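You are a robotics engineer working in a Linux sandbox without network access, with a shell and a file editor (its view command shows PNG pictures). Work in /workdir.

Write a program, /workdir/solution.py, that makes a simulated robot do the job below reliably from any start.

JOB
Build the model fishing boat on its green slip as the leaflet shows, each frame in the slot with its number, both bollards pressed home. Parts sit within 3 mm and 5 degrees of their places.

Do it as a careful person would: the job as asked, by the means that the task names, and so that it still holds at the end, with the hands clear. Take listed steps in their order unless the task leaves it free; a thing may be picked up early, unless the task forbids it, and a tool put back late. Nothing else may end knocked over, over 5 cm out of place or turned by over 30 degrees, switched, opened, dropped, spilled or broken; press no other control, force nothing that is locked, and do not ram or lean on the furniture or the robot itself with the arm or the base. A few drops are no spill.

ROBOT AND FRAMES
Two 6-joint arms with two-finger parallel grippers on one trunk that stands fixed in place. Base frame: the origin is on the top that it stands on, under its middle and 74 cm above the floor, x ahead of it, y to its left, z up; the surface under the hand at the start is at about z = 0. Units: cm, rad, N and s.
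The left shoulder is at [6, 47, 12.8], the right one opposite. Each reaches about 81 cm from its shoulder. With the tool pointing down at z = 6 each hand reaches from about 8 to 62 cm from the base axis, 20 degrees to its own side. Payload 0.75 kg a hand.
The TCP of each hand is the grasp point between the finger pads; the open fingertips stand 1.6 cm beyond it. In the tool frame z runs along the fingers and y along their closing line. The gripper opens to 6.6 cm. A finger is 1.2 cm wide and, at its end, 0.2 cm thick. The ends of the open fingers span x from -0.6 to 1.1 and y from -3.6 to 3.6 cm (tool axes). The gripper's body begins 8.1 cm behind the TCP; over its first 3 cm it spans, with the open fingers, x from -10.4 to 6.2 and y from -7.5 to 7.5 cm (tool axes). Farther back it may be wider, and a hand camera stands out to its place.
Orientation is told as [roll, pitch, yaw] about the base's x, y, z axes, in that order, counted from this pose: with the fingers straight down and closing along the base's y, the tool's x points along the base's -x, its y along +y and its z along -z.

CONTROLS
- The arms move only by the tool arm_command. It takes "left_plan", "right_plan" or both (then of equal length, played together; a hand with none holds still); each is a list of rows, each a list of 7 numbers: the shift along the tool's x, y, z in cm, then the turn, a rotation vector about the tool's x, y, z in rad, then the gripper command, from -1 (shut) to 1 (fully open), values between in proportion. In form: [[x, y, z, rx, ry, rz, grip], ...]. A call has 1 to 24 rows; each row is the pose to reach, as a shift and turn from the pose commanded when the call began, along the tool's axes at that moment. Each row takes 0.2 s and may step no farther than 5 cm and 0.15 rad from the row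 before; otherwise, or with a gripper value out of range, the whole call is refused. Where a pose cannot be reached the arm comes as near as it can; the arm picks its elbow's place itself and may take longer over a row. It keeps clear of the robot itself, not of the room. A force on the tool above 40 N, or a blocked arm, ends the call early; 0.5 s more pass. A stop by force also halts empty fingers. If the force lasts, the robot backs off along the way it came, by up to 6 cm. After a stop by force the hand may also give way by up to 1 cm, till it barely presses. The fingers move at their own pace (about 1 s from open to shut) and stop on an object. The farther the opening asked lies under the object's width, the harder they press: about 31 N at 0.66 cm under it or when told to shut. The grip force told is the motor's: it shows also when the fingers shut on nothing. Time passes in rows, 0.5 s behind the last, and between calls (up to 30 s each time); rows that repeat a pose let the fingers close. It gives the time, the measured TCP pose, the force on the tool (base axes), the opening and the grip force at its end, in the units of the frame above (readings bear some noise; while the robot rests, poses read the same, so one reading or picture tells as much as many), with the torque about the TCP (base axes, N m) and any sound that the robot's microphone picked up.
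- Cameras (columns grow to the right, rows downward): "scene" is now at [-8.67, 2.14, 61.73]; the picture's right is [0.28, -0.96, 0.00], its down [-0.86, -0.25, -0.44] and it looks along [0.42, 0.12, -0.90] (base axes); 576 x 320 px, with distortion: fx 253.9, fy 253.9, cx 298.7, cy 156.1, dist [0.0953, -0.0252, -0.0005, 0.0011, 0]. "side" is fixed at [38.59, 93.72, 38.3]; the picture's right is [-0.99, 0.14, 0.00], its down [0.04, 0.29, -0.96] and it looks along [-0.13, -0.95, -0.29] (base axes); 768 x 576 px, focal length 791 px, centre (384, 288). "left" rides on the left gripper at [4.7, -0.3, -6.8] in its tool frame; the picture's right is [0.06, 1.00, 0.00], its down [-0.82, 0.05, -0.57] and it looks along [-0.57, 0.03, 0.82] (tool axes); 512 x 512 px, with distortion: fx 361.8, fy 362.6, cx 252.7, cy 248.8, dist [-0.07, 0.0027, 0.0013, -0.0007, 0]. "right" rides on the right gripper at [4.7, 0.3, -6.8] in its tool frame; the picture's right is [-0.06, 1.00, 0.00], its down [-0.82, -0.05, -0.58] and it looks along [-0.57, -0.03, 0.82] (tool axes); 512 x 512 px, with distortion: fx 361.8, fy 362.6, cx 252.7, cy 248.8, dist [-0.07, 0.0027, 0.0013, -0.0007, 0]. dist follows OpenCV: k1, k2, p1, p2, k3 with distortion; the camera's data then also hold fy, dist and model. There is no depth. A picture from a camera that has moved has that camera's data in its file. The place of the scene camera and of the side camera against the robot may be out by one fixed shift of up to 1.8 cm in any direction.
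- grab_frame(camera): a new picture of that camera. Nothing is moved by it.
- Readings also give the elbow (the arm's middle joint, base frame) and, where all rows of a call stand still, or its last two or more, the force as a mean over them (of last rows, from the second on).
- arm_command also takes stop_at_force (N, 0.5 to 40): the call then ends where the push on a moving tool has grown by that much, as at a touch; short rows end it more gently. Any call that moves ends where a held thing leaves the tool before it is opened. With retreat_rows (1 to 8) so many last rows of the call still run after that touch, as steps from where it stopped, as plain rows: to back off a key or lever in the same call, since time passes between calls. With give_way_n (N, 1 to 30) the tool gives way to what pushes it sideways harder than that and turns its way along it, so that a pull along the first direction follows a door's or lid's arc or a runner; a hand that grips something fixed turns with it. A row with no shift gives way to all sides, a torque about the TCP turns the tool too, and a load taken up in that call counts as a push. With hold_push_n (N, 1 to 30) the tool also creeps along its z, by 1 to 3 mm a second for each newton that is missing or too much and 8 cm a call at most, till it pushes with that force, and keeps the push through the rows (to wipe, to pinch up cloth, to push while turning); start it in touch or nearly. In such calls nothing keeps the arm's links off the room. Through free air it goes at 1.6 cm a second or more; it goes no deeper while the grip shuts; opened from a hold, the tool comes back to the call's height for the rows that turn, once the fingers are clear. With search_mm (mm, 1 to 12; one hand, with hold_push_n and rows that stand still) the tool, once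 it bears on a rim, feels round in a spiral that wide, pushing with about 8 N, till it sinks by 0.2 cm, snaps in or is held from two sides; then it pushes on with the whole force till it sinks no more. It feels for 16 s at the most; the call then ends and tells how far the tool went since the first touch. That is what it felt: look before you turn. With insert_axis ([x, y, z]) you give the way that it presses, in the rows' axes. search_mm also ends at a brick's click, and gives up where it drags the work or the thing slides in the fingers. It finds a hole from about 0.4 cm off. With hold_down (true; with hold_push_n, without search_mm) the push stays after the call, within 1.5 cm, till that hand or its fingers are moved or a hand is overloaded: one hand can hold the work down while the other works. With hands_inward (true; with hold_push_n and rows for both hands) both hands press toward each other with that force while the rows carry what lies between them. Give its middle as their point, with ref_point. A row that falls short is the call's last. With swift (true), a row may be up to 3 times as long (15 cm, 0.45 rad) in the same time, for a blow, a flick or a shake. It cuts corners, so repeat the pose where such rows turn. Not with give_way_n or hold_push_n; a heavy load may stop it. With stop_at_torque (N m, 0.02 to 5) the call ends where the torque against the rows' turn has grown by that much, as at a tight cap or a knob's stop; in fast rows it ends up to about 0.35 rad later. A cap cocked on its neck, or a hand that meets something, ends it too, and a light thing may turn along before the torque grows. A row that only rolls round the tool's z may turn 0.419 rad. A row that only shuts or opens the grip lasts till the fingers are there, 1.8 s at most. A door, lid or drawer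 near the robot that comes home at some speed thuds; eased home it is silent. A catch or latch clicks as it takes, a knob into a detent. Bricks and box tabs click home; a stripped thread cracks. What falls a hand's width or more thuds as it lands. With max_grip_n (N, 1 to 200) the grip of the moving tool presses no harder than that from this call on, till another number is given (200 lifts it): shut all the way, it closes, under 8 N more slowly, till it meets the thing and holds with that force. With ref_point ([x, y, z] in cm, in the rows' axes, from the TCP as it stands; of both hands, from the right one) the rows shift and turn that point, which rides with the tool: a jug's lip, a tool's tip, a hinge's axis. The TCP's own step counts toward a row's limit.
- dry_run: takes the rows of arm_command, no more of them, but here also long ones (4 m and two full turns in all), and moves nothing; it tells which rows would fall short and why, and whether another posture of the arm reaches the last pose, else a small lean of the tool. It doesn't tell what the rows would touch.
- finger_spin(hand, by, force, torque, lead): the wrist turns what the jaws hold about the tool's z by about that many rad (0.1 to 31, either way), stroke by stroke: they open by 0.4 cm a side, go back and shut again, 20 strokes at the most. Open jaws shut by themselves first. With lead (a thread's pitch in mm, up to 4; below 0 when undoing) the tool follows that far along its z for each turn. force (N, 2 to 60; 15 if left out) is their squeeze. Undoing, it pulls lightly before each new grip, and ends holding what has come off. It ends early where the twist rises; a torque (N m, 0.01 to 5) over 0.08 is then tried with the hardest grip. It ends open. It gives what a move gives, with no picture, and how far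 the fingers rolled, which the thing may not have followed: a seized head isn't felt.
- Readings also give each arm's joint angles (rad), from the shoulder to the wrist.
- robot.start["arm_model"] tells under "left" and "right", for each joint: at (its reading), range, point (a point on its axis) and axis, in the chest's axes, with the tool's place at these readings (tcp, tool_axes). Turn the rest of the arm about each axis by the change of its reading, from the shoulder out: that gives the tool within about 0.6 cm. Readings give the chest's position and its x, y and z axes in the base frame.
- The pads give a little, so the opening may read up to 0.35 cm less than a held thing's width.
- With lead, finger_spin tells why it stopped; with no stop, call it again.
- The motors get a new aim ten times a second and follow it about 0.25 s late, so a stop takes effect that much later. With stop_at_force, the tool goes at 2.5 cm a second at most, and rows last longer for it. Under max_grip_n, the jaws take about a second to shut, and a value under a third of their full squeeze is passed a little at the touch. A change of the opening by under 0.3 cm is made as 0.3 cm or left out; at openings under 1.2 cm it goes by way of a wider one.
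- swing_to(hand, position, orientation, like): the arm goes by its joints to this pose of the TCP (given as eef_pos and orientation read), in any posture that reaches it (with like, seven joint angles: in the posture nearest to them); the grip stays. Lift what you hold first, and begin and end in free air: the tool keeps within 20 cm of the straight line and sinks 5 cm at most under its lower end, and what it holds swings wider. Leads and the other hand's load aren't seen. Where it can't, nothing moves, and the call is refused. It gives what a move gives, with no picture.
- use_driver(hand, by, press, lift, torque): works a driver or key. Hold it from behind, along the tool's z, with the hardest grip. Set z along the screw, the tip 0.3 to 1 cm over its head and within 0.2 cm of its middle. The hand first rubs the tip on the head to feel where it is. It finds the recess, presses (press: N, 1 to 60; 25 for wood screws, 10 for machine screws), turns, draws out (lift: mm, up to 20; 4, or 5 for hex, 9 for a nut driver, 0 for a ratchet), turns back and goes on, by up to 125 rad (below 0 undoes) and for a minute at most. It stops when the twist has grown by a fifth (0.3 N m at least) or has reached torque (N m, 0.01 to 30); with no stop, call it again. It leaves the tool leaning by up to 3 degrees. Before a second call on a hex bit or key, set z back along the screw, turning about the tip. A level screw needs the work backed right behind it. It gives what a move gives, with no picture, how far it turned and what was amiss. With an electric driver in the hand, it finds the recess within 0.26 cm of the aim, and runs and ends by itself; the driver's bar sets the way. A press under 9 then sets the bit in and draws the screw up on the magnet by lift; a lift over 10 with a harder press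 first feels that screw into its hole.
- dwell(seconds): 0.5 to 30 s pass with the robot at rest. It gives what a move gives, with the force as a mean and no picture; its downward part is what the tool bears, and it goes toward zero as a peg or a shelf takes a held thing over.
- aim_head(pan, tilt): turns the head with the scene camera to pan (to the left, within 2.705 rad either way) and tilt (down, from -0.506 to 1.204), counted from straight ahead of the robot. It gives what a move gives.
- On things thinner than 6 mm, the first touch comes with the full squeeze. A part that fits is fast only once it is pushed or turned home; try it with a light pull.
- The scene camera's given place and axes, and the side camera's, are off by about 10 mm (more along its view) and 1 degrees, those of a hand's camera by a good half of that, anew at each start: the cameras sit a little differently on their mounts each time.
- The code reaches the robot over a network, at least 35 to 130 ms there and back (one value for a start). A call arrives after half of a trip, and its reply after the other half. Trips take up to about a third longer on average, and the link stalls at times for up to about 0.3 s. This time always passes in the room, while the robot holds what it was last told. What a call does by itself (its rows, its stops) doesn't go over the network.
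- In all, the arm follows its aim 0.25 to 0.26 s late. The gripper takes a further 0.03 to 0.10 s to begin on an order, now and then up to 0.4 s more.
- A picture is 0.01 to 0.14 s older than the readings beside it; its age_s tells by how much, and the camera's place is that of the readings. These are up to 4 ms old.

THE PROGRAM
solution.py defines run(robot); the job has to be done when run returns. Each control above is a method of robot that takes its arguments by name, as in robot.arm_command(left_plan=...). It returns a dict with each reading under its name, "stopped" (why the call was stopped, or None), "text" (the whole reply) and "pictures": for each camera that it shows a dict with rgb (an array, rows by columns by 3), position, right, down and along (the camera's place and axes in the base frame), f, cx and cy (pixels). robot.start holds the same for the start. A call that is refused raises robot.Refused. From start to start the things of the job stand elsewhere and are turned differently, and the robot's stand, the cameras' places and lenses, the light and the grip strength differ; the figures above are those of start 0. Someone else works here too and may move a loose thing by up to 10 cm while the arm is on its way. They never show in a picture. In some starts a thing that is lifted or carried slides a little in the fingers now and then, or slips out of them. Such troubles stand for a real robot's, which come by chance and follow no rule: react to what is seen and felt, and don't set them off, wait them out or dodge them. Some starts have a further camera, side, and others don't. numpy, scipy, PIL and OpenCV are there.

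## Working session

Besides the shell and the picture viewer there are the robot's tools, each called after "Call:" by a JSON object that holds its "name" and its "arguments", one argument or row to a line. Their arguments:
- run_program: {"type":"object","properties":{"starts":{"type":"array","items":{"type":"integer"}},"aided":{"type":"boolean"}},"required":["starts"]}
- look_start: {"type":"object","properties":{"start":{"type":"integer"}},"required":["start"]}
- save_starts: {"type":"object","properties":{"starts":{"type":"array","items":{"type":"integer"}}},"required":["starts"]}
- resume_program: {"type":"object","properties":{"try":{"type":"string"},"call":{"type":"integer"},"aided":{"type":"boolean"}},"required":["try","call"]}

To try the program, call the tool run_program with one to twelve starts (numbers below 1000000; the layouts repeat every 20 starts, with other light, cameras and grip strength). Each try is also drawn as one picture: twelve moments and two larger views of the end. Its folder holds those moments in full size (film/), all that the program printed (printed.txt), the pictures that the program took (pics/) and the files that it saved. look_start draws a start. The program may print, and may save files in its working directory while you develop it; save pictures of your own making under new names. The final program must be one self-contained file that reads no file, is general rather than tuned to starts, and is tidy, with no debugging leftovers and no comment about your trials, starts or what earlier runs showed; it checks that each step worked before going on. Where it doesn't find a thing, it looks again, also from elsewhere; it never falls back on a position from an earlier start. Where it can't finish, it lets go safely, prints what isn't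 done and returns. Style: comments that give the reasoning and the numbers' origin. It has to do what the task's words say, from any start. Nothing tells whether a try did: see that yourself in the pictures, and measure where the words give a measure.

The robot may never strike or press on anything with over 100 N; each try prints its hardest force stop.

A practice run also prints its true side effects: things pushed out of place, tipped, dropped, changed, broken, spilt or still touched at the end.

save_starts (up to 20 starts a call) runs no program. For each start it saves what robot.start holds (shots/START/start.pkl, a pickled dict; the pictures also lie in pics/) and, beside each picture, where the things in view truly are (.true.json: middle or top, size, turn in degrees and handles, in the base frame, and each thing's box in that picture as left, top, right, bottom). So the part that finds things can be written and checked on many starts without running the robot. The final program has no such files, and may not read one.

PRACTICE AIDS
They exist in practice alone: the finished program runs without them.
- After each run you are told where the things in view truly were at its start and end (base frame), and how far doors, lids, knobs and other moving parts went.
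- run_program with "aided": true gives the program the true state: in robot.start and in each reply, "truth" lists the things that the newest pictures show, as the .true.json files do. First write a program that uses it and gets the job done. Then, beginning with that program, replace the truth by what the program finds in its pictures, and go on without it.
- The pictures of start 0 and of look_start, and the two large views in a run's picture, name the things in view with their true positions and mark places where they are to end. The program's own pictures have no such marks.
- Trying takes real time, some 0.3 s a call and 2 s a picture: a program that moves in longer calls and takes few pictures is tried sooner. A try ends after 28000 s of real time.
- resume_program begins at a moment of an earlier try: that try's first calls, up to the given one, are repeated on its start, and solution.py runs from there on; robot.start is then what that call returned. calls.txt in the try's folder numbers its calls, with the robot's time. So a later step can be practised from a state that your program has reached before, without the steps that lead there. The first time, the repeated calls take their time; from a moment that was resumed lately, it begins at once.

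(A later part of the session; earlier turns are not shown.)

```bash
cd /workdir && cat src/kin.py src/arm.py
```

```text
import numpy as np
from scipy.spatial.transform import Rotation as Rot

debug = print

# ---- Geometry ----

EX, EY, EZ = np.eye(3)


def unit(v):
    v = np.asarray(v, float)
    return v / np.linalg.norm(v)


def skew(v):
    return np.array([[0, -v[2], v[1]], [v[2], 0, -v[0]], [-v[1], v[0], 0]])


def rot(w):
    angle = np.linalg.norm(w)
    if angle < 1e-12:
        return np.eye(3)
    K = skew(w) / angle
    return np.eye(3) + np.sin(angle) * K + (1 - np.cos(angle)) * K @ K


def rotvec(T):
    return Rot.from_matrix(T[..., :3, :3]).as_rotvec()


def pose(p=(0, 0, 0), R=None):
    T = np.eye(4)
    T[:3, 3] = p
    if R is not None:
        T[:3, :3] = R
    return T


def inv(T):
    return np.linalg.inv(T)


def apply(T, P):
    """A point or many points, moved by one pose or by each of many."""
    P = np.asarray(P, float)
    return P @ T[..., :3, :3].swapaxes(-1, -2) + (T[..., None, :3, 3] if P.ndim > 1 else T[..., :3, 3])


def axes(z, y):
    """The rotation with this z axis whose y axis is nearest to y."""
    z = unit(z)
    y = unit(np.asarray(y, float) - z * np.dot(y, z))
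    return np.column_stack([np.cross(y, z), y, z])


def nudge(step):
    return pose(step[:3], rot(step[3:]))


def difference(A, B):
    """The shift and turn, in A's axes, that lead from pose A to pose B."""
    D = inv(A) @ B
    return np.r_[D[:3, 3], rotvec(D)]


def adjoint(T):
    """Maps a small shift and turn in T's axes to the same motion about the origin."""
    A = np.zeros((6, 6))
    A[:3, :3] = A[3:, 3:] = T[:3, :3]
    A[:3, 3:] = skew(T[:3, 3]) @ T[:3, :3]
    return A


# ---- The arms' kinematics ----
# Lengths and joint ranges are those of robot.start["arm_model"]. The upper arm is cranked by CRANK rad.

UPPER_ARM, CRANK, FOREARM, HAND = 30.585, 0.1963, 30.0, 19.98
HANDS = ('left', 'right')
SHOULDER = {'left': np.array([6, 47, 12.82]), 'right': np.array([6, -47, 12.82])}
SENSE = {'left': -1.0, 'right': 1.0}
LOWEST = np.array([-3.05, -1.81, CRANK + 0.15, -3.05, 0.2, -3.05])
HIGHEST = np.array([3.05, 1.22, 3.0, 3.05, 2.15, 3.05])
TIP = np.array([0.29, 0, 1.6])                       # the middle of the fingertips' ends, in the tool's frame
WIDEST = 6.6


def other(hand):
    return HANDS[hand == 'left']


def links(hand, q):
    """The frame of each of the six joints and of the tool, for one or many rows of joint angles."""
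    q = np.asarray(q, float)
    s = SENSE[hand]
    angles = q * (s, 1, 1, s, 1, s) + (0, CRANK, -CRANK, 0, 0, 0)
    T = pose(SHOULDER[hand])
    frames = []
    for k, length in enumerate((0, 0, UPPER_ARM, FOREARM, 0, 0)):
        i, j = (0, 1) if k in (0, 3, 5) else (2, 0)
        step = np.broadcast_to(pose((0, 0, length)), q.shape[:-1] + (4, 4)).copy()
        step[..., i, i] = step[..., j, j] = np.cos(angles[..., k])
        step[..., j, i] = np.sin(angles[..., k])
        step[..., i, j] = -step[..., j, i]
        T = T @ step
        frames.append(T)
    return frames + [T @ pose((0, 0, HAND))]


def fk(hand, q):
    return links(hand, q)[-1]


def joint_twists(hand, q):
    """The tool's motion about the base's origin for a radian of each joint, as columns."""
    frames = np.array(links(hand, q)[:6])
    about = np.array([T[:3, 2] * SENSE[hand] if k in (0, 3, 5) else T[:3, 1] for k, T in enumerate(frames)])
    return np.vstack([np.cross(frames[:, :3, 3], about).T, about.T])


def ik(hand, T):
    """Joint angles (elbow up, wrist bent forward) for one or many tool poses, or as near as the arm stretches."""
    s = SENSE[hand]
    x, y, z = np.moveaxis(T[..., :3, 3] - T[..., :3, 2] * HAND - SHOULDER[hand], -1, 0)
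    d = np.sqrt(x * x + y * y + z * z).clip(1, UPPER_ARM + FOREARM - 1e-6)
    bearing, lean = np.arctan2(y, x), np.arctan2(np.hypot(x, y), z)
    a = np.arccos((UPPER_ARM ** 2 + d * d - FOREARM ** 2) / (2 * UPPER_ARM * d))
    b = np.arccos((FOREARM ** 2 + d * d - UPPER_ARM ** 2) / (2 * FOREARM * d))
    forearm = Rot.from_euler('ZY', np.stack([bearing, lean + b], -1).reshape(-1, 2)).as_matrix()
    M = forearm.reshape(d.shape + (3, 3)).swapaxes(-1, -2) @ T[..., :3, :3]
    return np.stack([s * bearing, lean - a - CRANK, a + b + CRANK, s * np.arctan2(M[..., 1, 2], M[..., 0, 2]),
                     np.arccos(M[..., 2, 2].clip(-1, 1)), s * np.arctan2(M[..., 2, 1], -M[..., 2, 0])], -1)


def slack(q):
    """About how far (rad) an arm is from its stops, from a straight elbow or wrist, and from a wrist over its foot."""
    out = UPPER_ARM * np.sin(q[..., 1] + CRANK) + FOREARM * np.sin(q[..., 1] + q[..., 2])
    return np.minimum(np.minimum(q - LOWEST, HIGHEST - q).min(-1), (out - 8) / 20)


def joints(reply, hand):
    """The six joint angles; the third of the seven that are told is always zero.

    They are told in steps of 1.5 mrad, but the tool's place to 0.1 mm, so that is used to refine them."""
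    q = np.delete(np.array(reply[hand + '_joint angles'], float), 2)
    J, place = joint_twists(hand, q), fk(hand, q)[:3, 3]
    J = J[:3] - skew(place) @ J[3:]
    return q + J.T @ np.linalg.solve(J @ J.T + (0.01 / 0.0005) ** 2 * np.eye(3), reply[hand + '_eef_pos'] - place)
from room import *

# ---- Moving the arms ----

SOME_JOINTS = np.arange(1, 64)[:, None] >> np.arange(6) & 1          # every choice of one or more joints


class Trouble(Exception):
    """A step did not go as planned."""


class Arm:
    """Drives one arm by its joint angles, since that is where sag and friction act."""

    # From moves in free air (rad): how far each joint hangs under its full load, and trails when it has moved.
    SAG = np.array([0, -0.027, -0.008, -0.012, -0.010, 0])
    DRAG = np.array([0.004, 0.009, 0.006, 0.0025, 0.002, 0.004])
    STIFFNESS = 25000                  # N cm for each rad by which the shoulder or the elbow is held back

    def __init__(self, robot, belief, hand):
        self.robot, self.belief, self.hand = robot, belief, hand
        self.aim, self.grip, self.reply = belief.q[hand], 1.0, robot.start
        self.trim, self.pull = np.zeros(6), np.zeros(6)

    def note(self, reply):
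        self.reply = reply
        for hand in HANDS:
            self.belief.read(hand, joints(reply, hand), reply[hand + '_width'])

    def aims(self, way):
        """The commands that lead the joints from where they are along these true angles."""
        way = np.array(way)
        moves = np.diff(np.vstack([self.belief.angles(self.hand), way]), axis=0)
        self.pull, aims = np.zeros(6), []
        for q, move in zip(way, moves):
            self.pull = (self.pull + move / 0.004).clip(-1, 1)
            q = q - self.belief.error(self.hand, q)
            aims.append(q + self.SAG * Belief.load(self.hand, q) + self.DRAG * self.pull + self.trim)
        return aims

    def swing(self, q):
        """Goes to these joint readings by an absolute command, so that the commanded pose is known afterwards."""
        T = fk(self.hand, q)
        turn = Rot.from_matrix(T[:3, :3] @ np.diag([-1.0, 1, -1])).as_euler('xyz')
        self.note(self.robot.swing_to(hand=self.hand, position=T[:3, 3].tolist(), orientation=turn.tolist(),
                                      like=np.insert(q, 2, 0).tolist()))
        self.aim, self.pull = q, np.zeros(6)

    def settle(self):
        """Commands the arm to stay where it is. After a stop or a search, its commanded pose may be 2 cm from there."""
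        q = self.aim = self.belief.q[self.hand]
        self.swing(q + self.SAG * Belief.load(self.hand, q) + self.trim)

    def play(self, aims, **options):
        """Plays one row for each aim."""
        for k in range(0, len(aims), 24):
            T = fk(self.hand, self.aim)
            rows = [difference(T, fk(self.hand, q)).tolist() + [self.grip] for q in aims[k:k + 24]]
            self.note(self.robot.arm_command(**{self.hand + '_plan': rows}, **options))
            self.aim = aims[k + len(rows) - 1]
            q = self.belief.q[self.hand]
            if self.reply['stopped'] or np.linalg.norm((self.aim - q) * LEVER) > 6:
                debug('STOP', self.aim.round(2), q.round(2), [l for l in self.reply.get('text', '').split('\n') if not l.startswith(('left_', 'right_', 'chest', 'head'))])
                why, self.trim = self.reply['stopped'] or 'it cannot go on', np.zeros(6)
                self.settle()
                raise Trouble(f'the {self.hand} arm stopped short: {why}')

    def follow(self, way, step):
        """Moves along a close chain of true joint angles, by about step (cm) a row, easing in and out."""
        chain = np.array([self.aim] + self.aims(way))
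        T = fk(self.hand, chain)
        length = np.maximum(np.linalg.norm(np.diff(T[:, :3, 3], axis=0), axis=1) / step,
                            np.linalg.norm(rotvec(inv(T[:-1]) @ T[1:]), axis=1) / min(0.05 * step, 0.12))
        length = np.r_[0, np.cumsum(length + 1e-9)]
        count = int(length[-1]) + 3
        pace = np.minimum(np.minimum(np.arange(1, count + 1), np.arange(count, 0, -1)), 2)
        at = np.cumsum(pace) / pace.sum() * length[-1]
        self.play(list(np.column_stack([np.interp(at, length, column) for column in chain.T])))

    def line(self, T):
        """True joint angles along the straight line from where the tool is to T."""
        start = self.belief.tool(self.hand)
        step = difference(start, T)
        count = int(np.linalg.norm(step * (1, 1, 1, 10, 10, 10)) / 0.3) + 1
        way = self.belief.solve(self.hand, np.array([start @ nudge(step * (k + 1) / count) for k in range(count)]))
        if np.abs(np.diff(np.vstack([self.belief.angles(self.hand), way]), axis=0)).max() > 0.3:
            raise Trouble(f'the {self.hand} arm cannot go straight there')
        return way

    def slide(self, T, step=0.6, learn=True):
        """A straight move. In free air, what it misses by goes into the next command."""
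        way = self.line(T)
        moved = np.abs(way[-1] - self.belief.angles(self.hand)) > 0.004
        self.follow(way, step)
        if learn:
            self.trim += (0.6 * np.where(moved, 1, 0.5) * (way[-1] - self.belief.angles(self.hand))).clip(-0.006, 0.006)

    def inch(self, step):
        """Turns some joints a little. The others are eased to the middle of their dead bands, where they stick."""
        pull, self.pull = self.pull, np.sign(step)
        aim = self.aim + self.DRAG * (self.pull - pull) * (1, 1, 1, 0, 0, 1)
        count = int(np.linalg.norm(step * LEVER) / 0.25) + 1
        # The wrist follows a small turn only with the next shift of the tool, so the shoulder rocks in its dead band.
        rock = np.eye(6)[1] * 0.006 * (-self.pull[1] or 1)
        self.play([aim + step * (k + 1) / count for k in range(count)] + [aim + step + rock, aim + step])

    def levers(self, point):
        """How a point that rides with the tool moves for a radian of each joint."""
        twists = adjoint(self.belief.value['stand']) @ joint_twists(self.hand, self.belief.angles(self.hand))
        return twists[:3] - skew(point) @ twists[3:]

    def align(self, points, goals, near, upright=0.25, tries=15):
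        """Brings points of the tool's frame to within near of their goals; a miss in height counts upright times.

        A joint sticks and slips, and lands about 2 mrad off; so each try turns only the joints that are worth it."""
        weights = np.array([1, 1, upright])
        for _ in range(tries):
            P = apply(self.belief.tool(self.hand), points)
            miss = (goals - P) * weights
            if np.linalg.norm(miss, axis=1).max() < near:
                break
            J = np.concatenate([self.levers(p) * weights[:, None] for p in P] + [2 * np.eye(6)]) * SOME_JOINTS[:, None]
            wanted = np.r_[miss.ravel(), np.zeros(6)]
            steps = np.linalg.pinv(J) @ wanted * SOME_JOINTS
            left = np.einsum('nij,nj->ni', J, steps) - wanted
            step = steps[((left ** 2).sum(1) + (0.002 ** 2 * J ** 2).sum((1, 2))).argmin()]
            self.inch(step)

    def correct(self, T):
        """Makes good what friction has left of a move to T. The tries are few, since the fingers may be blocked."""
        points = np.array([TIP, TIP - 5 * EZ])
        self.align(points, apply(T, points), 0.25, 1, 3)
        if np.linalg.norm(apply(self.belief.tool(self.hand), TIP) - apply(T, TIP)) > 0.5:
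            raise Trouble(f'the {self.hand} arm does not get there')

    def lower(self, point, depth):
        """Lowers a point by the shoulder alone. That is about as high as the deck, so the point goes straight down."""
        self.inch(np.eye(6)[1] * depth / -self.levers(point)[2, 1])

    def take_up(self, point):
        """Lowers a point in small steps till the shoulder follows; its dead band may swallow up to 0.7 cm."""
        height = self.belief.tool(self.hand)[2, 3]
        for _ in range(5):
            self.lower(point, 0.15)
            if self.belief.tool(self.hand)[2, 3] < height - 0.06:
                break

    def arc(self, point, height):
        """The motion that lower undoes: the shoulder alone raises a point by this height."""
        shoulder = self.belief.value['stand'] @ links(self.hand, self.belief.angles(self.hand))[1]
        return shoulder @ pose(R=rot(EY * height / self.levers(point)[2, 1])) @ inv(shoulder)

    def push(self, point, force):
        """Adds to the force with which an upright tool presses down on a point, and adds no force sideways."""
        self.inch(-force * self.levers(point)[2] * (0, 1, 1, 0, 0, 0) / self.STIFFNESS)

    def feel(self):
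        """Lets the robot feel round for the hole that a held part rests beside."""
        down = fk(self.hand, self.aim)[:3, :3].T @ -EZ
        self.note(self.robot.arm_command(**{self.hand + '_plan': [[0, 0, 0, 0, 0, 0, self.grip]] * 2},
                                         hold_push_n=4, search_mm=2.5, insert_axis=down.tolist()))
        debug('      feel', self.reply['stopped'])
        self.settle()

    def jaws(self, opening):
        grip = float(np.clip(2 * opening / WIDEST - 1, -1, 1))
        if grip != self.grip:
            self.grip = grip
            self.play([self.aim] * 2)

    def shut(self, force):
        self.grip = -1.0
        self.play([self.aim], max_grip_n=force)
        self.play([self.aim] * 2)
```

```bash
cd /workdir && cat src/job.py
```

```text
from contextlib import suppress
from scout import *

# ---- The job ----

# From a part's middle to the farthest place where it meets its seat.
REACH = dict(keel=(0, 8.8, 0), frame=(0.5, 0, 0), stringer=(0, 8.8, 0), deck=(0, 16, 0), wheelhouse=(2, 2.6, 0),
             hatch=(1.6, 1.8, 0), roof=(2, 2.6, 0), funnel=(0, 0, 0), bollard=(0, 0, 0), mast=(0, 0, 0))
ON_TOP = ('hatch', 'funnel', 'roof', 'bollard 1', 'bollard 2', 'tall mast', 'short mast')
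SHUT = 0.15                      # fingers that read less than this hold nothing; the thinnest part is 0.5 cm
PASSING, LAYING = 3.0, 9.0       # the costs of passing a part to the other hand, and of laying it down to take it anew


def ends(name):
    return np.outer((1, -1), REACH[kind(name)])


def whence(e):
    import traceback
    return [] if isinstance(e, Trouble) else ['BUG', ''.join(traceback.format_exception(e))]


def fmt(d):
    return '%s mm %s deg' % ((np.array(d[:3]) * 10).round(1), np.degrees(d[3:]).round(1))


class Builder(Scout):
    """Takes the parts and fits them, one hand working and the other watching."""

    def __init__(self, robot):
        super().__init__(robot)
        self.last, self.done, self.whim = {}, [], 0

    @property
    def mishaps(self):
        """What may end a step. A picture in which nothing can be made out may do so by a numerical error."""
        return Trouble, self.robot.Refused, ArithmeticError, LookupError, ValueError, cv2.error

    def seat(self, name):
        """Where a part belongs, given where the part that carries it lies."""
        mate, place, _ = JOINTS[name]
        return self.belief.pose(mate) @ pose(place)

    def misfit(self, name):
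        """How far a part is from its seat: the shift (cm) where it meets it, and its turn (degrees)."""
        offs = inv(self.seat(name)) @ self.belief.pose(name) @ turns(name)
        turn = np.linalg.norm(rotvec(offs), axis=1)
        off = offs[turn.argmin()]
        turn = np.arccos(min(off[2, 2], 1)) if is_round(name) else turn.min()
        shifts = apply(off, ends(name)) - ends(name)
        # A part cannot lie below its seat, so that is mostly an error of sight.
        shifts[:, 2] = np.maximum(shifts[:, 2], 0.4 * shifts[:, 2])
        return np.linalg.norm(shifts, axis=1).max(), np.degrees(turn)

    def seated(self, name):
        """Whether a part is in its seat. The job allows 0.3 cm and 5 degrees, and sight may be 0.1 cm off.

        Nothing holds a stringer lengthwise, so it gets less; a bollard stands 0.13 cm proud till it is pressed."""
        if self.belief.holder.get(name, 'left') in HANDS:
            return False
        limits = dict(stringer=(0.17, 4), bollard=(0.3, 8)).get(kind(name), (0.2, 4))
        return all(np.less(self.misfit(name), limits))

    def fasten(self, name):
        """From now on a seated part is taken to be at its very place, but for the play of its joint (0.2 mm)."""
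        b = self.belief
        mate, place, _ = JOINTS[name]
        now = inv(b.pose(mate)) @ b.pose(name)
        T = pose(place) @ min(turns(name), key=lambda turn: np.linalg.norm(rotvec(inv(turn) @ now)))
        if kind(name) == 'stringer':
            T[1, 3] = now[1, 3]
        b.fasten(name, mate, T, 0.015 if name in ('keel', 'deck', 'wheelhouse') else 0.003, 0.0007)
        b.jog(0.1 if name == 'keel' else 0.02)

    # Choosing hands and grasps

    def rise(self, name):
        """How far a part must go straight up to be clear of its seat."""
        return EZ * (JOINTS[name][2][0] + 1.6)

    def lift(self, name):
        """How far a part must go straight up to be clear of what it lies in; a rack is at most 1.8 cm deep."""
        return EZ * max(3.5, self.rise(name)[2] * (self.misfit(name)[0] < 4))

    def costs(self, hand, name, places, G, widths, rise):
        """For each of these places of a part and each of these grasps, the cost of taking or leaving it so.

        After a mishap, chance is added, so that the next try differs."""
        tools = (np.array(places)[:, None] @ G).reshape(-1, 4, 4)
        cost = ease(self.belief, self.room(hand, [name], []), tools, np.tile(widths, len(places)), rise)
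        return cost.reshape(len(places), len(G)) + self.belief.rng.uniform(0, self.whim, len(G))

    def seat_costs(self, hand, name, G, widths):
        """The cost of putting a part in its seat with each grasp, for each way round."""
        return self.costs(hand, name, self.seat(name) @ turns(name), G, widths, self.rise(name))

    def put_costs(self, name):
        """For each hand, the cost of putting a part in its seat with each of its grasps."""
        G, widths, _ = grasps(name)
        # For a round part, the grasps that differ only by a turn about its axis cost the same.
        kinds, back = np.unique(twins(name) if is_round(name) else np.arange(len(G)), return_inverse=True)
        return {hand: self.seat_costs(hand, name, G[kinds], widths[kinds]).min(0)[back] for hand in HANDS}

    def passing(self, name, put, giver, width, least):
        """The cost of each grasp for a hand that takes a part from the other's grasp and puts it in its seat."""
        G, widths, extra = grasps(name)
        # A bollard has no room for two hands.
        cost = put + extra + (np.inf if kind(name) == 'bollard' else PASSING)
        k = np.isfinite(cost)
        cost[k] += crowding(giver, width, G[k], widths[k], least)
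        return cost

    def plan(self, name):
        """The hand and grasp with which a part is best taken from where it lies."""
        G, widths, extra = grasps(name)
        put = self.put_costs(name)
        # A part that is hemmed in is taken with the fingers barely open.
        for narrower in (0, 0.7):
            take = {hand: self.costs(hand, name, [self.belief.pose(name)], G, widths - narrower, self.lift(name))[0] + extra
                    for hand in HANDS}
            if np.isfinite(list(take.values())).any():
                break
        laying = LAYING * (2 - layable(name, np.isfinite(np.minimum(*put.values()))))
        totals = {hand: take[hand] + np.minimum(put[hand], laying) for hand in HANDS}
        if min(total.min() for total in totals.values()) > 6:
            for hand in HANDS:
                for k in np.argsort(take[hand])[:min(np.isfinite(take[hand]).sum(), 30)]:
                    # The grasp will turn out some millimetres off, so more room is asked for than is needed then.
                    onward = self.passing(name, put[other(hand)], G[k], widths[k], 1.0).min()
                    totals[hand][k] = min(totals[hand][k], take[hand][k] + onward)
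        hand = min(totals, key=lambda hand: totals[hand].min())
        k = totals[hand].argmin()
        if not np.isfinite(totals[hand][k]):
            raise Trouble('neither hand can get at it')
        debug('plan', name, hand, totals[hand][k].round(2), 'put', put[hand][k].round(2), apply(G[k], TIP).round(1), G[k][:3, 2].round(2), G[k][:3, 0].round(2))
        return hand, G[k], widths[k]

    # Taking

    def expect(self, hand, name):
        support = self.look(hand)
        if belied(support, name):
            raise Trouble('it is not where it was')
        share, count = support.get('boat', (1, 0))
        if share < 0.25 and count > 150:
            raise Trouble('the boat is not where it was')

    def take(self, hand, name, G, width):
        b, arm = self.belief, self.arms[hand]
        giver = b.holder[name] if b.holder[name] in HANDS else None
        tools = np.array([b.pose(name) @ G @ pose((0, 0, z)) for z in (-3, -1.5, 0)])
        room, lift = self.room(hand, [name], None if giver else []), self.lift(name)
        # The fingers open as wide as they can without coming nearer to other things than to the part.
        spares = np.array([2.6, 1.9, SPARE, 0.8, 0.5])
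        gaps = np.array([min(room.clearance(b.solve(hand, tools), width + spare).min(), spare / 3, 0.4) for spare in spares])
        opening = min(width + spares[np.argmax(gaps > gaps.max() - 0.05)], WIDEST)
        if not giver:
            self.rest(other(hand))
        arm.jaws(opening)
        self.travel(hand, b.solve(hand, tools[0]))
        self.expect(hand, name)
        arm.slide(b.pose(name) @ G @ pose((0, 0, -1.2)))
        self.expect(hand, name)
        arm.correct(b.pose(name) @ G @ pose((0, 0, -1.2)))
        arm.slide(b.pose(name) @ G)
        arm.correct(b.pose(name) @ G)
        debug('at grasp', fmt(difference(b.pose(name) @ G, b.tool(hand))))
        before = b.holder[name]
        b.hand_over(name, hand)
        arm.shut(25)
        debug('width', b.width[hand], arm.reply[hand + '_finger_force'])
        # The hatch is only 0.4 cm longer than wide, so it may turn out to lie a quarter turn from how it looked.
        if name == 'hatch' and 0.2 < abs(b.width[hand] + 0.1 - width) < 0.6:
            b.value[name] = b.value[name] @ QUARTER
            b.slip(name, 0.2)
        # The pads give, so the opening reads up to 0.35 cm less than the part's width.
        elif not max(width - 0.45, 0.2) < b.width[hand] < width + 0.25:
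            b.hand_over(name, before)
            arm.jaws(opening)
            raise Trouble('the fingers did not shut on it')
        # The fingers bring the part to their middle.
        b.loosen(name, (0.05, 0.15, 0.05), (0.03, 0.02, 0.03), b.tool(hand) @ pose(TIP))
        if giver:
            self.arms[giver].jaws(b.width[giver] + SPARE)
            self.arms[giver].slide(b.tool(giver) @ pose((0, 0, -4)), 1.0)
        else:
            arm.slide(pose(lift) @ b.tool(hand), 0.8)
        self.expect(hand, name)
        debug('in hand', fmt(difference(G, inv(b.value[name]))))

    def offer(self, hand, name, G):
        """Holds a part where the other hand can take it by the grasp G, if there is such a place."""
        b, rng = self.belief, self.belief.rng
        n = 6000
        places = np.tile(np.eye(4), (n, 1, 1))
        places[:, :3, :3] = Rot.random(n, random_state=rng).as_matrix()
        places[:, :3, 3] = rng.uniform((-3, -14, 18), (14, 14, 26), (n, 3))
        tools = {hand: places @ inv(b.value[name]), other(hand): places @ G}
        q = {h: b.solve(h, tools[h]) for h in HANDS}
        back = b.solve(other(hand), tools[other(hand)] @ BACK)
        cost = sum(0.3 / slack(x).clip(1e-3) + 0.15 * (x[:, 3] ** 2 + 0.3 * x[:, 5] ** 2) for x in (*q.values(), back))
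        for k in np.argsort(cost)[:20]:
            mine = self.room(hand, partner=[]).clearance(q[hand][k:k + 1], b.width[hand], self.load(hand), 3)
            theirs = self.room(other(hand), [name], [q[hand][k]]).clearance(np.array([q[other(hand)][k], back[k]]), 2.0)
            if cost[k] < 15 and mine.min() > 2.9 and theirs.min() > 0.5:
                self.rest(other(hand))
                self.travel(hand, q[hand][k])
                return True
        return False

    def pass_on(self, hand, name):
        """Passes a part to the other hand, if that can then put it in its seat."""
        b, taker = self.belief, other(hand)
        G, widths, _ = grasps(name)
        cost = self.passing(name, self.put_costs(name)[taker], inv(b.value[name]), b.width[hand], 0.7)
        for k in np.argsort(cost)[:4]:
            if cost[k] < 12 and self.offer(hand, name, G[k]):
                debug('pass', name, cost[k].round(2))
                self.take(taker, name, G[k], widths[k])
                return True
        return False

    def lay_down(self, hand):
        """Lays a held part on free ground, if possible so that a hand can take it from there to its seat."""
        b, arm, rng, n = self.belief, self.arms[hand], self.belief.rng, 4000
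        name = b.held(hand)
        mesh, grip = MESHES[name], inv(b.value[name])
        # The last way to lay it is as it hangs from the fingers, though it may then fall over.
        ways = np.array([rest @ turn for rest in resting(name) for turn in turns(name)] + [grounded(mesh, -grip[:3, 2])])
        from_above = np.flatnonzero((ways @ grip)[:, 2, 2] < -0.6)
        sides = from_above // len(turns(name))
        chance = 1 / np.bincount(sides)[sides]
        way = rng.choice(from_above, n, p=chance / chance.sum())
        places = np.tile(np.eye(4), (n, 1, 1))
        places[:, :3, :3] = Rot.from_rotvec(rng.uniform(-np.pi, np.pi, (n, 1)) * EZ).as_matrix()
        places[:, :2, 3] = rng.uniform((-14, -30), (20, 30), (n, 2))
        places[:, 2, 3] = floor(places[:, :2, 3])
        places = places @ ways[way]
        points = apply(places, cloud(mesh, max(COARSE, mesh.radius / 6)))
        room = self.room(hand, partner=[])
        free = (room.coarse.query(points + 2 * EZ, distance_upper_bound=2)[0].min(1) > 1.9) & (np.ptp(floor(points[..., :2]), axis=1) == 0)
        free &= room.coarse.query(places[:, :3, 3] + 4 * EZ, distance_upper_bound=4)[0] > 3.5
        places, side = places[free][:400], way[free][:400] // len(turns(name))
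        # Where the fingertips would meet the ground first, the part is let go a little above it.
        drops = np.array([0.05, 0.2, 0.4, 0.8])
        costs = np.array([self.costs(hand, name, pose((drop + 0.1) * EZ) @ places, grip[None], np.array([b.width[hand]]),
                                     3.5 * EZ)[:, 0] + 8 * drop for drop in drops])
        cost = costs.min(0) + 5 * (side == sides.max())
        # The best places for each side that it may lie on are compared by how the part can be taken from there.
        order = np.argsort(cost)[:np.isfinite(cost).sum()]
        best = np.concatenate([order[side[order] == k][:40] for k in range(sides.max() + 1)])
        if not len(best):
            raise Trouble('there is no place to lay it down')
        G, widths, extra = grasps(name)
        onward = np.full(len(best), LAYING)
        for taker, put in self.put_costs(name).items():
            k = np.isfinite(put)
            if k.any():
                onward = np.minimum(onward, (self.costs(taker, name, places[best], G[k], widths[k], 3.5 * EZ) + (put + extra)[k]).min(1))
        k = best[(cost[best] + onward).argmin()]
        place, drop = places[k], drops[costs[:, k].argmin()]
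        debug('lay', name, place[:3, 3].round(1), place[2, :3].round(2), (cost[best] + onward).min().round(2), drop)
        self.rest(other(hand))
        self.travel(hand, b.solve(hand, pose(3.5 * EZ) @ place @ grip))
        for height in (1.2, drop):
            self.look(hand)
            arm.slide(pose(height * EZ) @ place @ inv(b.value[name]), 0.5)
        self.release(hand, name, 'board')

    # Putting

    def best_seat(self, hand, name):
        """The turn of its seat in which a held part is best put down, or None if this grasp cannot do it."""
        b = self.belief
        cost = self.seat_costs(hand, name, inv(b.value[name])[None], np.array([b.width[hand] - 0.3]))[:, 0]
        return turns(name)[cost.argmin()] if np.isfinite(cost.min()) else None

    def sway(self, name, belief):
        """How uncertain (cm) the places where a part meets its seat are, mainly sideways."""
        return max(np.linalg.norm(belief.doubt(name, JOINTS[name][0], end) * (1, 1, 0.3, 1, 1, 0))
< truncated lines 281-284 >
... the other arm."""
        if self.room(eye, [name], way).clearance(self.belief.angles(eye)[None], WIDEST, None, 3)[0] < 2.9:
            self.rest(eye)

    def watch(self, eye, name, way):
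        """The free hand looks at a part, clear of the other arm's way, till the part's place against its seat is sure."""
        b = self.belief
        self.arms[eye].jaws(WIDEST)
        # Seen from above, a pin that leans looks like one that has sunk.
        where = ((11, 24), (5, 32)) if kind(name) in ('bollard', 'mast') else ((13, 24), (8, 70))
        for _ in range(3):
            # A view that can tell the part's place all by itself is wanted, since the part may slip later on.
            later = b.copy()
            later.loosen(name, 0.05, 0.01)
            point = apply(b.pose(name), (0, 0, -0.8 * (b.holder[name] in HANDS)))
            self.travel(eye, self.viewpoint(eye, point, lambda seen: self.sway(name, seen), later, *where, way))
            self.expect(eye, name)
            debug('  sway %.2f' % (10 * self.sway(name, b)))
            if self.sway(name, b) < 0.05:
                break

    def put(self, hand, name, turn):
        """Lowers a held part into its seat, rim by rim, under the eye of the other hand."""
        b, arm, eye = self.belief, self.arms[hand], other(hand)
        mate, _, rims = JOINTS[name]
        long, pin = max(REACH[kind(name)]) > 5, kind(name) in ('bollard', 'mast')
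        near = 0.07 if long else 0.04 if pin else 0.05

        def place(height):
            return self.seat(name) @ turn @ pose((0, 0, height))

        def tool(height):
            return place(height) @ inv(b.value[name])

        def off(T):
            """How far the ends of the part are beside those of the pose T, and how high above them."""
            d = apply(inv(T) @ b.pose(name), ends(name)) - ends(name)
            debug('      off', (d * 10).round(1).tolist(), arm.reply[hand + '_contact_force'], 'grip', fmt(difference(inv(grip), inv(b.value[name]))))
            return np.linalg.norm(d[:, :2], axis=1).max(), d[:, 2].max()

        def look(*cameras):
            for camera in cameras:
                self.expect(camera, name)

        def level():
            """How high the part is after a touch, which may have moved it in the fingers and the boat too."""
            b.loosen(name, 0.03, 0.01, b.tool(hand) @ pose(TIP))
            b.jog(0.03)
            look(*(hand, eye) if pin else (eye,))
            return off(place(0))[1]

        def sink(height):
            """Lowers the part to this height, or presses with about 1 N for each missing mm; tells where it has got."""
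            depth = apply(inv(place(height)), b.pose(name)[:3, 3])[2]
            debug('      sink', round(depth, 2))
            if depth > (0.7 if long else 1.1):
                arm.slide(tool(height), 0.3, False)
            else:
                arm.lower(b.pose(name)[:3, 3], max(depth, 0.1))
            return level()

        def hover(rim, aside):
            """The pose from which the shoulder alone takes the part squarely over the rim."""
            goal = aside @ place(rim - 0.1)
            return arm.arc(goal[:3, 3], 0.45) @ goal

        def enter(rim, aside):
            arm.slide(hover(rim, aside) @ inv(b.value[name]), 0.3)
            for _ in range(3):
                arm.align(apply(b.value[name], ends(name)), apply(hover(rim, aside), ends(name)), near)
                look(hand, eye)
                if off(hover(rim, aside))[0] < 1.5 * near:
                    break
            arm.take_up(b.pose(name)[:3, 3])
            height = sink(rim - 0.45)
            # The lead-ins are 0.2 cm deep. A part that has got into them is worth a little more force.
            if rim - 0.3 < height < rim - 0.1:
                height = sink(rim - 0.6)
            return height

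        way = b.solve(hand, np.array([tool(rims[0] + 4.5), tool(rims[0] + 1.6), tool(0), tool(0) @ BACK]))
        way = way[int(slack(way[0]) < 0.1 or np.abs(way[0] - way[1]).max() > 0.5):]
        self.make_way(eye, name, way)
        self.travel(hand, way[0])
        self.expect(hand, name)
        grip = b.value[name]
        arm.slide(tool(rims[0] + 1.6))
        self.watch(eye, name, way[-3:])
        height = np.inf
        for rim in rims:
            # If it is held up where it should fit, it is tried 0.7 mm to each side.
            for aside in (np.zeros(3), np.zeros(3), EX, EY, -EX, -EY):
                if height > rim - 0.3:
                    height = enter(rim, pose(0.07 * aside))
                # Feeling round takes 8 N, and the long deck turns in the fingers at half of that.
                if height > rim - 0.3 and name != 'deck':
                    arm.feel()
                    b.jog(0.1)
                    height = level()
                if height <= rim - 0.3:
                    break
                arm.slide(pose(1.4 * EZ) @ b.tool(hand), 0.3, False)
                look(hand, eye)
                if np.linalg.norm(rotvec(inv(grip) @ b.value[name])[:2 if is_round(name) else 3]) > 0.12:
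                    raise Trouble('it has turned in the fingers')
            else:
                raise Trouble('it does not go in')
        for depth in (0.1,) if kind(name) == 'bollard' else (0.3, 0.7):
            height = sink(-depth)
            if height < 0.25:
                break
        # Lifting a part that is deep in its seat might lift the boat too. Once let go, it drops the rest of the way.
        if height > max(0.25, rims[-1] - 0.6):
            raise Trouble('it does not go down')
        self.release(hand, name, mate)
        self.look(eye)
        self.look(hand)
        debug('seated', name, fmt(difference(self.seat(name) @ turn, b.pose(name))), b.doubt(name, mate).round(3))

    def release(self, hand, name, holder):
        b, arm = self.belief, self.arms[hand]
        # The arm first stops pushing, or it would spring forward as the fingers open.
        arm.slide(b.tool(hand), learn=False)
        b.hand_over(name, holder)
        arm.jaws(min(b.width[hand] + SPARE, WIDEST))
        b.loosen(name, 0.05, 0.015)
        arm.slide(b.tool(hand) @ BACK, 1.0)

    def press(self, name):
        """Presses a bollard home with the shut fingertips; the other hand guides them, and sees whether it has sunk."""
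        b = self.belief
        head = MESHES[name].V[:, 2].max() * EZ
        G = np.array([pose(head - R @ TIP, R) for R in (axes(-EZ, rot(EZ * angle) @ EY) for angle in AROUND)])
        costs = np.array([self.costs(hand, name, [self.seat(name)], G, np.zeros(len(G)), 3 * EZ)[0] for hand in HANDS])
        if not np.isfinite(costs.min()):
            raise Trouble('neither hand can press it')
        which, k = np.unravel_index(costs.argmin(), costs.shape)
        hand, eye, arm = HANDS[which], HANDS[1 - which], self.arms[HANDS[which]]

        def tool(height):
            return self.seat(name) @ pose(height * EZ) @ G[k]

        way = b.solve(hand, np.array([tool(3), tool(0)]))
        self.make_way(eye, name, way)
        arm.jaws(0)
        self.travel(hand, way[0])
        self.expect(hand, name)
        self.watch(eye, name, way)
        arm.slide(tool(0.6), 0.3)
        for _ in range(2):
            self.look(eye)
            arm.align(TIP[None], apply(self.seat(name), [head + 0.5 * EZ]), 0.07)
        top = apply(b.pose(name), head)
        arm.lower(top, apply(b.tool(hand), TIP)[2] - top[2])
        # A push fit takes up to 25 N, friction hides some more, and the arm stops at 40 N.
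        for _ in range(10):
            arm.push(top, 4)
            force = arm.reply[hand + '_contact_force']
            debug('      press', force, 'tip', ((apply(b.tool(hand), TIP) - top) * 10).round(1))
            if np.linalg.norm(apply(b.tool(hand), TIP) - top) > 1.0:
                raise Trouble('the fingertips have slid off it')
            if force[2] > 29 or np.linalg.norm(force) > 33:
                break
        arm.slide(tool(3), 0.5, False)
        b.loosen(name, (0.01, 0.01, 0.08), 0.01)
        b.jog(0.1)
        for camera in (eye, hand, eye):
            self.expect(camera, name)
        debug('      pressed', fmt(difference(self.seat(name), b.pose(name))))
        if apply(inv(self.seat(name)) @ b.pose(name), head / 2)[2] - head[2] / 2 > 0.08:
            raise Trouble('it does not go home')

    def fit(self, name):
        """Brings a part to its seat from wherever it is, in as many grasps as that takes."""
        b = self.belief
        for _ in range(8):
            if name not in b.holder:
                raise Trouble('it is nowhere to be seen')
            if self.seated(name):
                if kind(name) == 'bollard':
                    self.press(name)
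                return self.fasten(name)
            hand = b.holder[name] if b.holder[name] in HANDS else None
            turn = hand and self.best_seat(hand, name)
            if turn is not None:
                self.put(hand, name, turn)
            elif not hand:
                taker, G, width = self.plan(name)
                self.take(taker, name, G, width)
            elif not self.pass_on(hand, name):
                self.lay_down(hand)
                self.check(name)
        raise Trouble('no grasp leads to its place')

    # When things go wrong

    def back_off(self, hand):
        """Takes a hand out of a tight place: an empty one the way that it came in, a loaded one straight up."""
        b, arm = self.belief, self.arms[hand]
        name = b.held(hand)
        if not name and arm.grip == -1 and b.width[hand] > SHUT:
            arm.jaws(min(b.width[hand] + SPARE, WIDEST))
        if self.room(hand).clearance(b.angles(hand)[None], b.width[hand], self.load(hand), 1.5)[0] < 1.4:
            for T in [pose(self.lift(name)) @ b.tool(hand)] if name else [b.tool(hand) @ BACK, pose(3 * EZ) @ b.tool(hand)]:
                with suppress(Trouble):
                    return arm.slide(T, 0.6, False)

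    def withdraw(self):
        """Brings both arms to rest, the empty ones first, and makes sure of what they were last told."""
        b = self.belief
        hands = sorted(HANDS, key=lambda hand: bool(b.held(hand)))
        for hand in hands:
            self.back_off(hand)
        for hand in hands + hands:
            with suppress(Trouble):
                self.rest(hand)
        for hand in hands:
            self.rest(hand)
            self.arms[hand].swing(REST)

    def check_grip(self, hand, name):
        """Finds out how a part lies in the fingers. If the hand's camera cannot tell, the part is laid down."""
        b = self.belief
        for scale in (0.3, 1.0, 2.0):
            before = b.copy()
            b.slip(name, scale)
            support = self.look(hand)
            pinch = np.linalg.norm(apply(b.value[name], cloud(MESHES[name], FINE)) - TIP, axis=1).min()
            if not belied(support, name) and pinch < b.width[hand] / 2 + 0.5:
                return
            b.become(before)
        self.lay_down(hand)
        self.check(name)

    def recover(self, name):
        """After a step has failed: gets the arms into free air and finds out where the part is."""
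        b = self.belief
        self.arms['left'].note(self.robot.dwell(seconds=1.5))
        if name in b.holder:
            self.last[name] = b.middle(name)
            if b.holder[name] in HANDS and b.width[b.holder[name]] < SHUT:
                print(f'The {name} has left the fingers.')
                b.forget(name)
        self.withdraw()
        self.check_boat()
        hand = b.holder.get(name)
        if hand in HANDS:
            self.check_grip(hand, name)
        elif hand:
            self.check(name)
        else:
            self.seek([name], self.last.get(name, BEYOND_BOW), 10)

    def persist(self, name):
        """Fits a part, and tries again after each mishap; tells whether it is in its place."""
        for attempt in range(9):
            self.whim = 0.5 * attempt
            try:
                if attempt:
                    self.recover(name)
                self.fit(name)
                return True
            except self.mishaps as trouble:
                debug(*whence(trouble))
                print(f'{name}: {trouble}')
        return False

    def insist(self, step):
        """Carries out a step of looking about, starting over from rest if an arm is stopped on its way."""
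        for _ in range(4):
            try:
                return step()
            except self.mishaps as trouble:
                debug(*whence(trouble))
                print(f'Looking about: {trouble}')
                with suppress(*self.mishaps):
                    self.withdraw()
        raise Trouble('the hands cannot look about')

    def review(self):
        """Looks the finished boat over, in case a later move has disturbed one of the parts on its deck."""
        b, doubtful = self.belief, set()
        placed = [name for name in ('wheelhouse', *ON_TOP) if name in self.done]
        b.fast -= set(placed)
        for name in placed:
            b.loosen(name, 0.05, 0.015)
        for name in ('bollard 1', 'hatch', 'roof', 'bollard 2'):
            b.jog(0.05)
            support = self.inspect(name if name in placed else 'deck', distances=(20, 30), dips=(20, 60))
            doubtful |= {part for part in placed if belied(support, part)}
        for name in doubtful:
            self.check(name)
        debug('review', doubtful, {name: np.round(self.misfit(name), 2).tolist() for name in placed if name in b.holder})
        self.done = [name for name in self.done if name not in placed or self.seated(name)]

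    def build(self):
        for step in (self.find_board, self.calibrate, self.survey):
            self.insist(step)
        for _ in range(3):
            for name in JOINTS:
                if name not in self.done and self.persist(name):
                    self.done.append(name)
                # Nothing can be built on a part that is missing.
                if name not in self.done and name not in ON_TOP:
                    return
            self.insist(self.review)
            if len(self.done) == len(JOINTS):
                return

    def stand_down(self):
        """Lays down whatever is still held, and takes both hands clear."""
        for hand in HANDS:
            with suppress(*self.mishaps):
                if self.belief.held(hand):
                    self.withdraw()
                    self.lay_down(hand)
        for _ in range(2):
            with suppress(*self.mishaps):
                return self.withdraw()


def run(robot):
    builder = Builder(robot)
    try:
        builder.build()
    except builder.mishaps as trouble:
        print(f'Cannot go on: {trouble}')
    builder.stand_down()
    left = [name for name in JOINTS if name not in builder.done]
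    print('Not done: ' + ', '.join(left) if left else 'The boat is built.')
```

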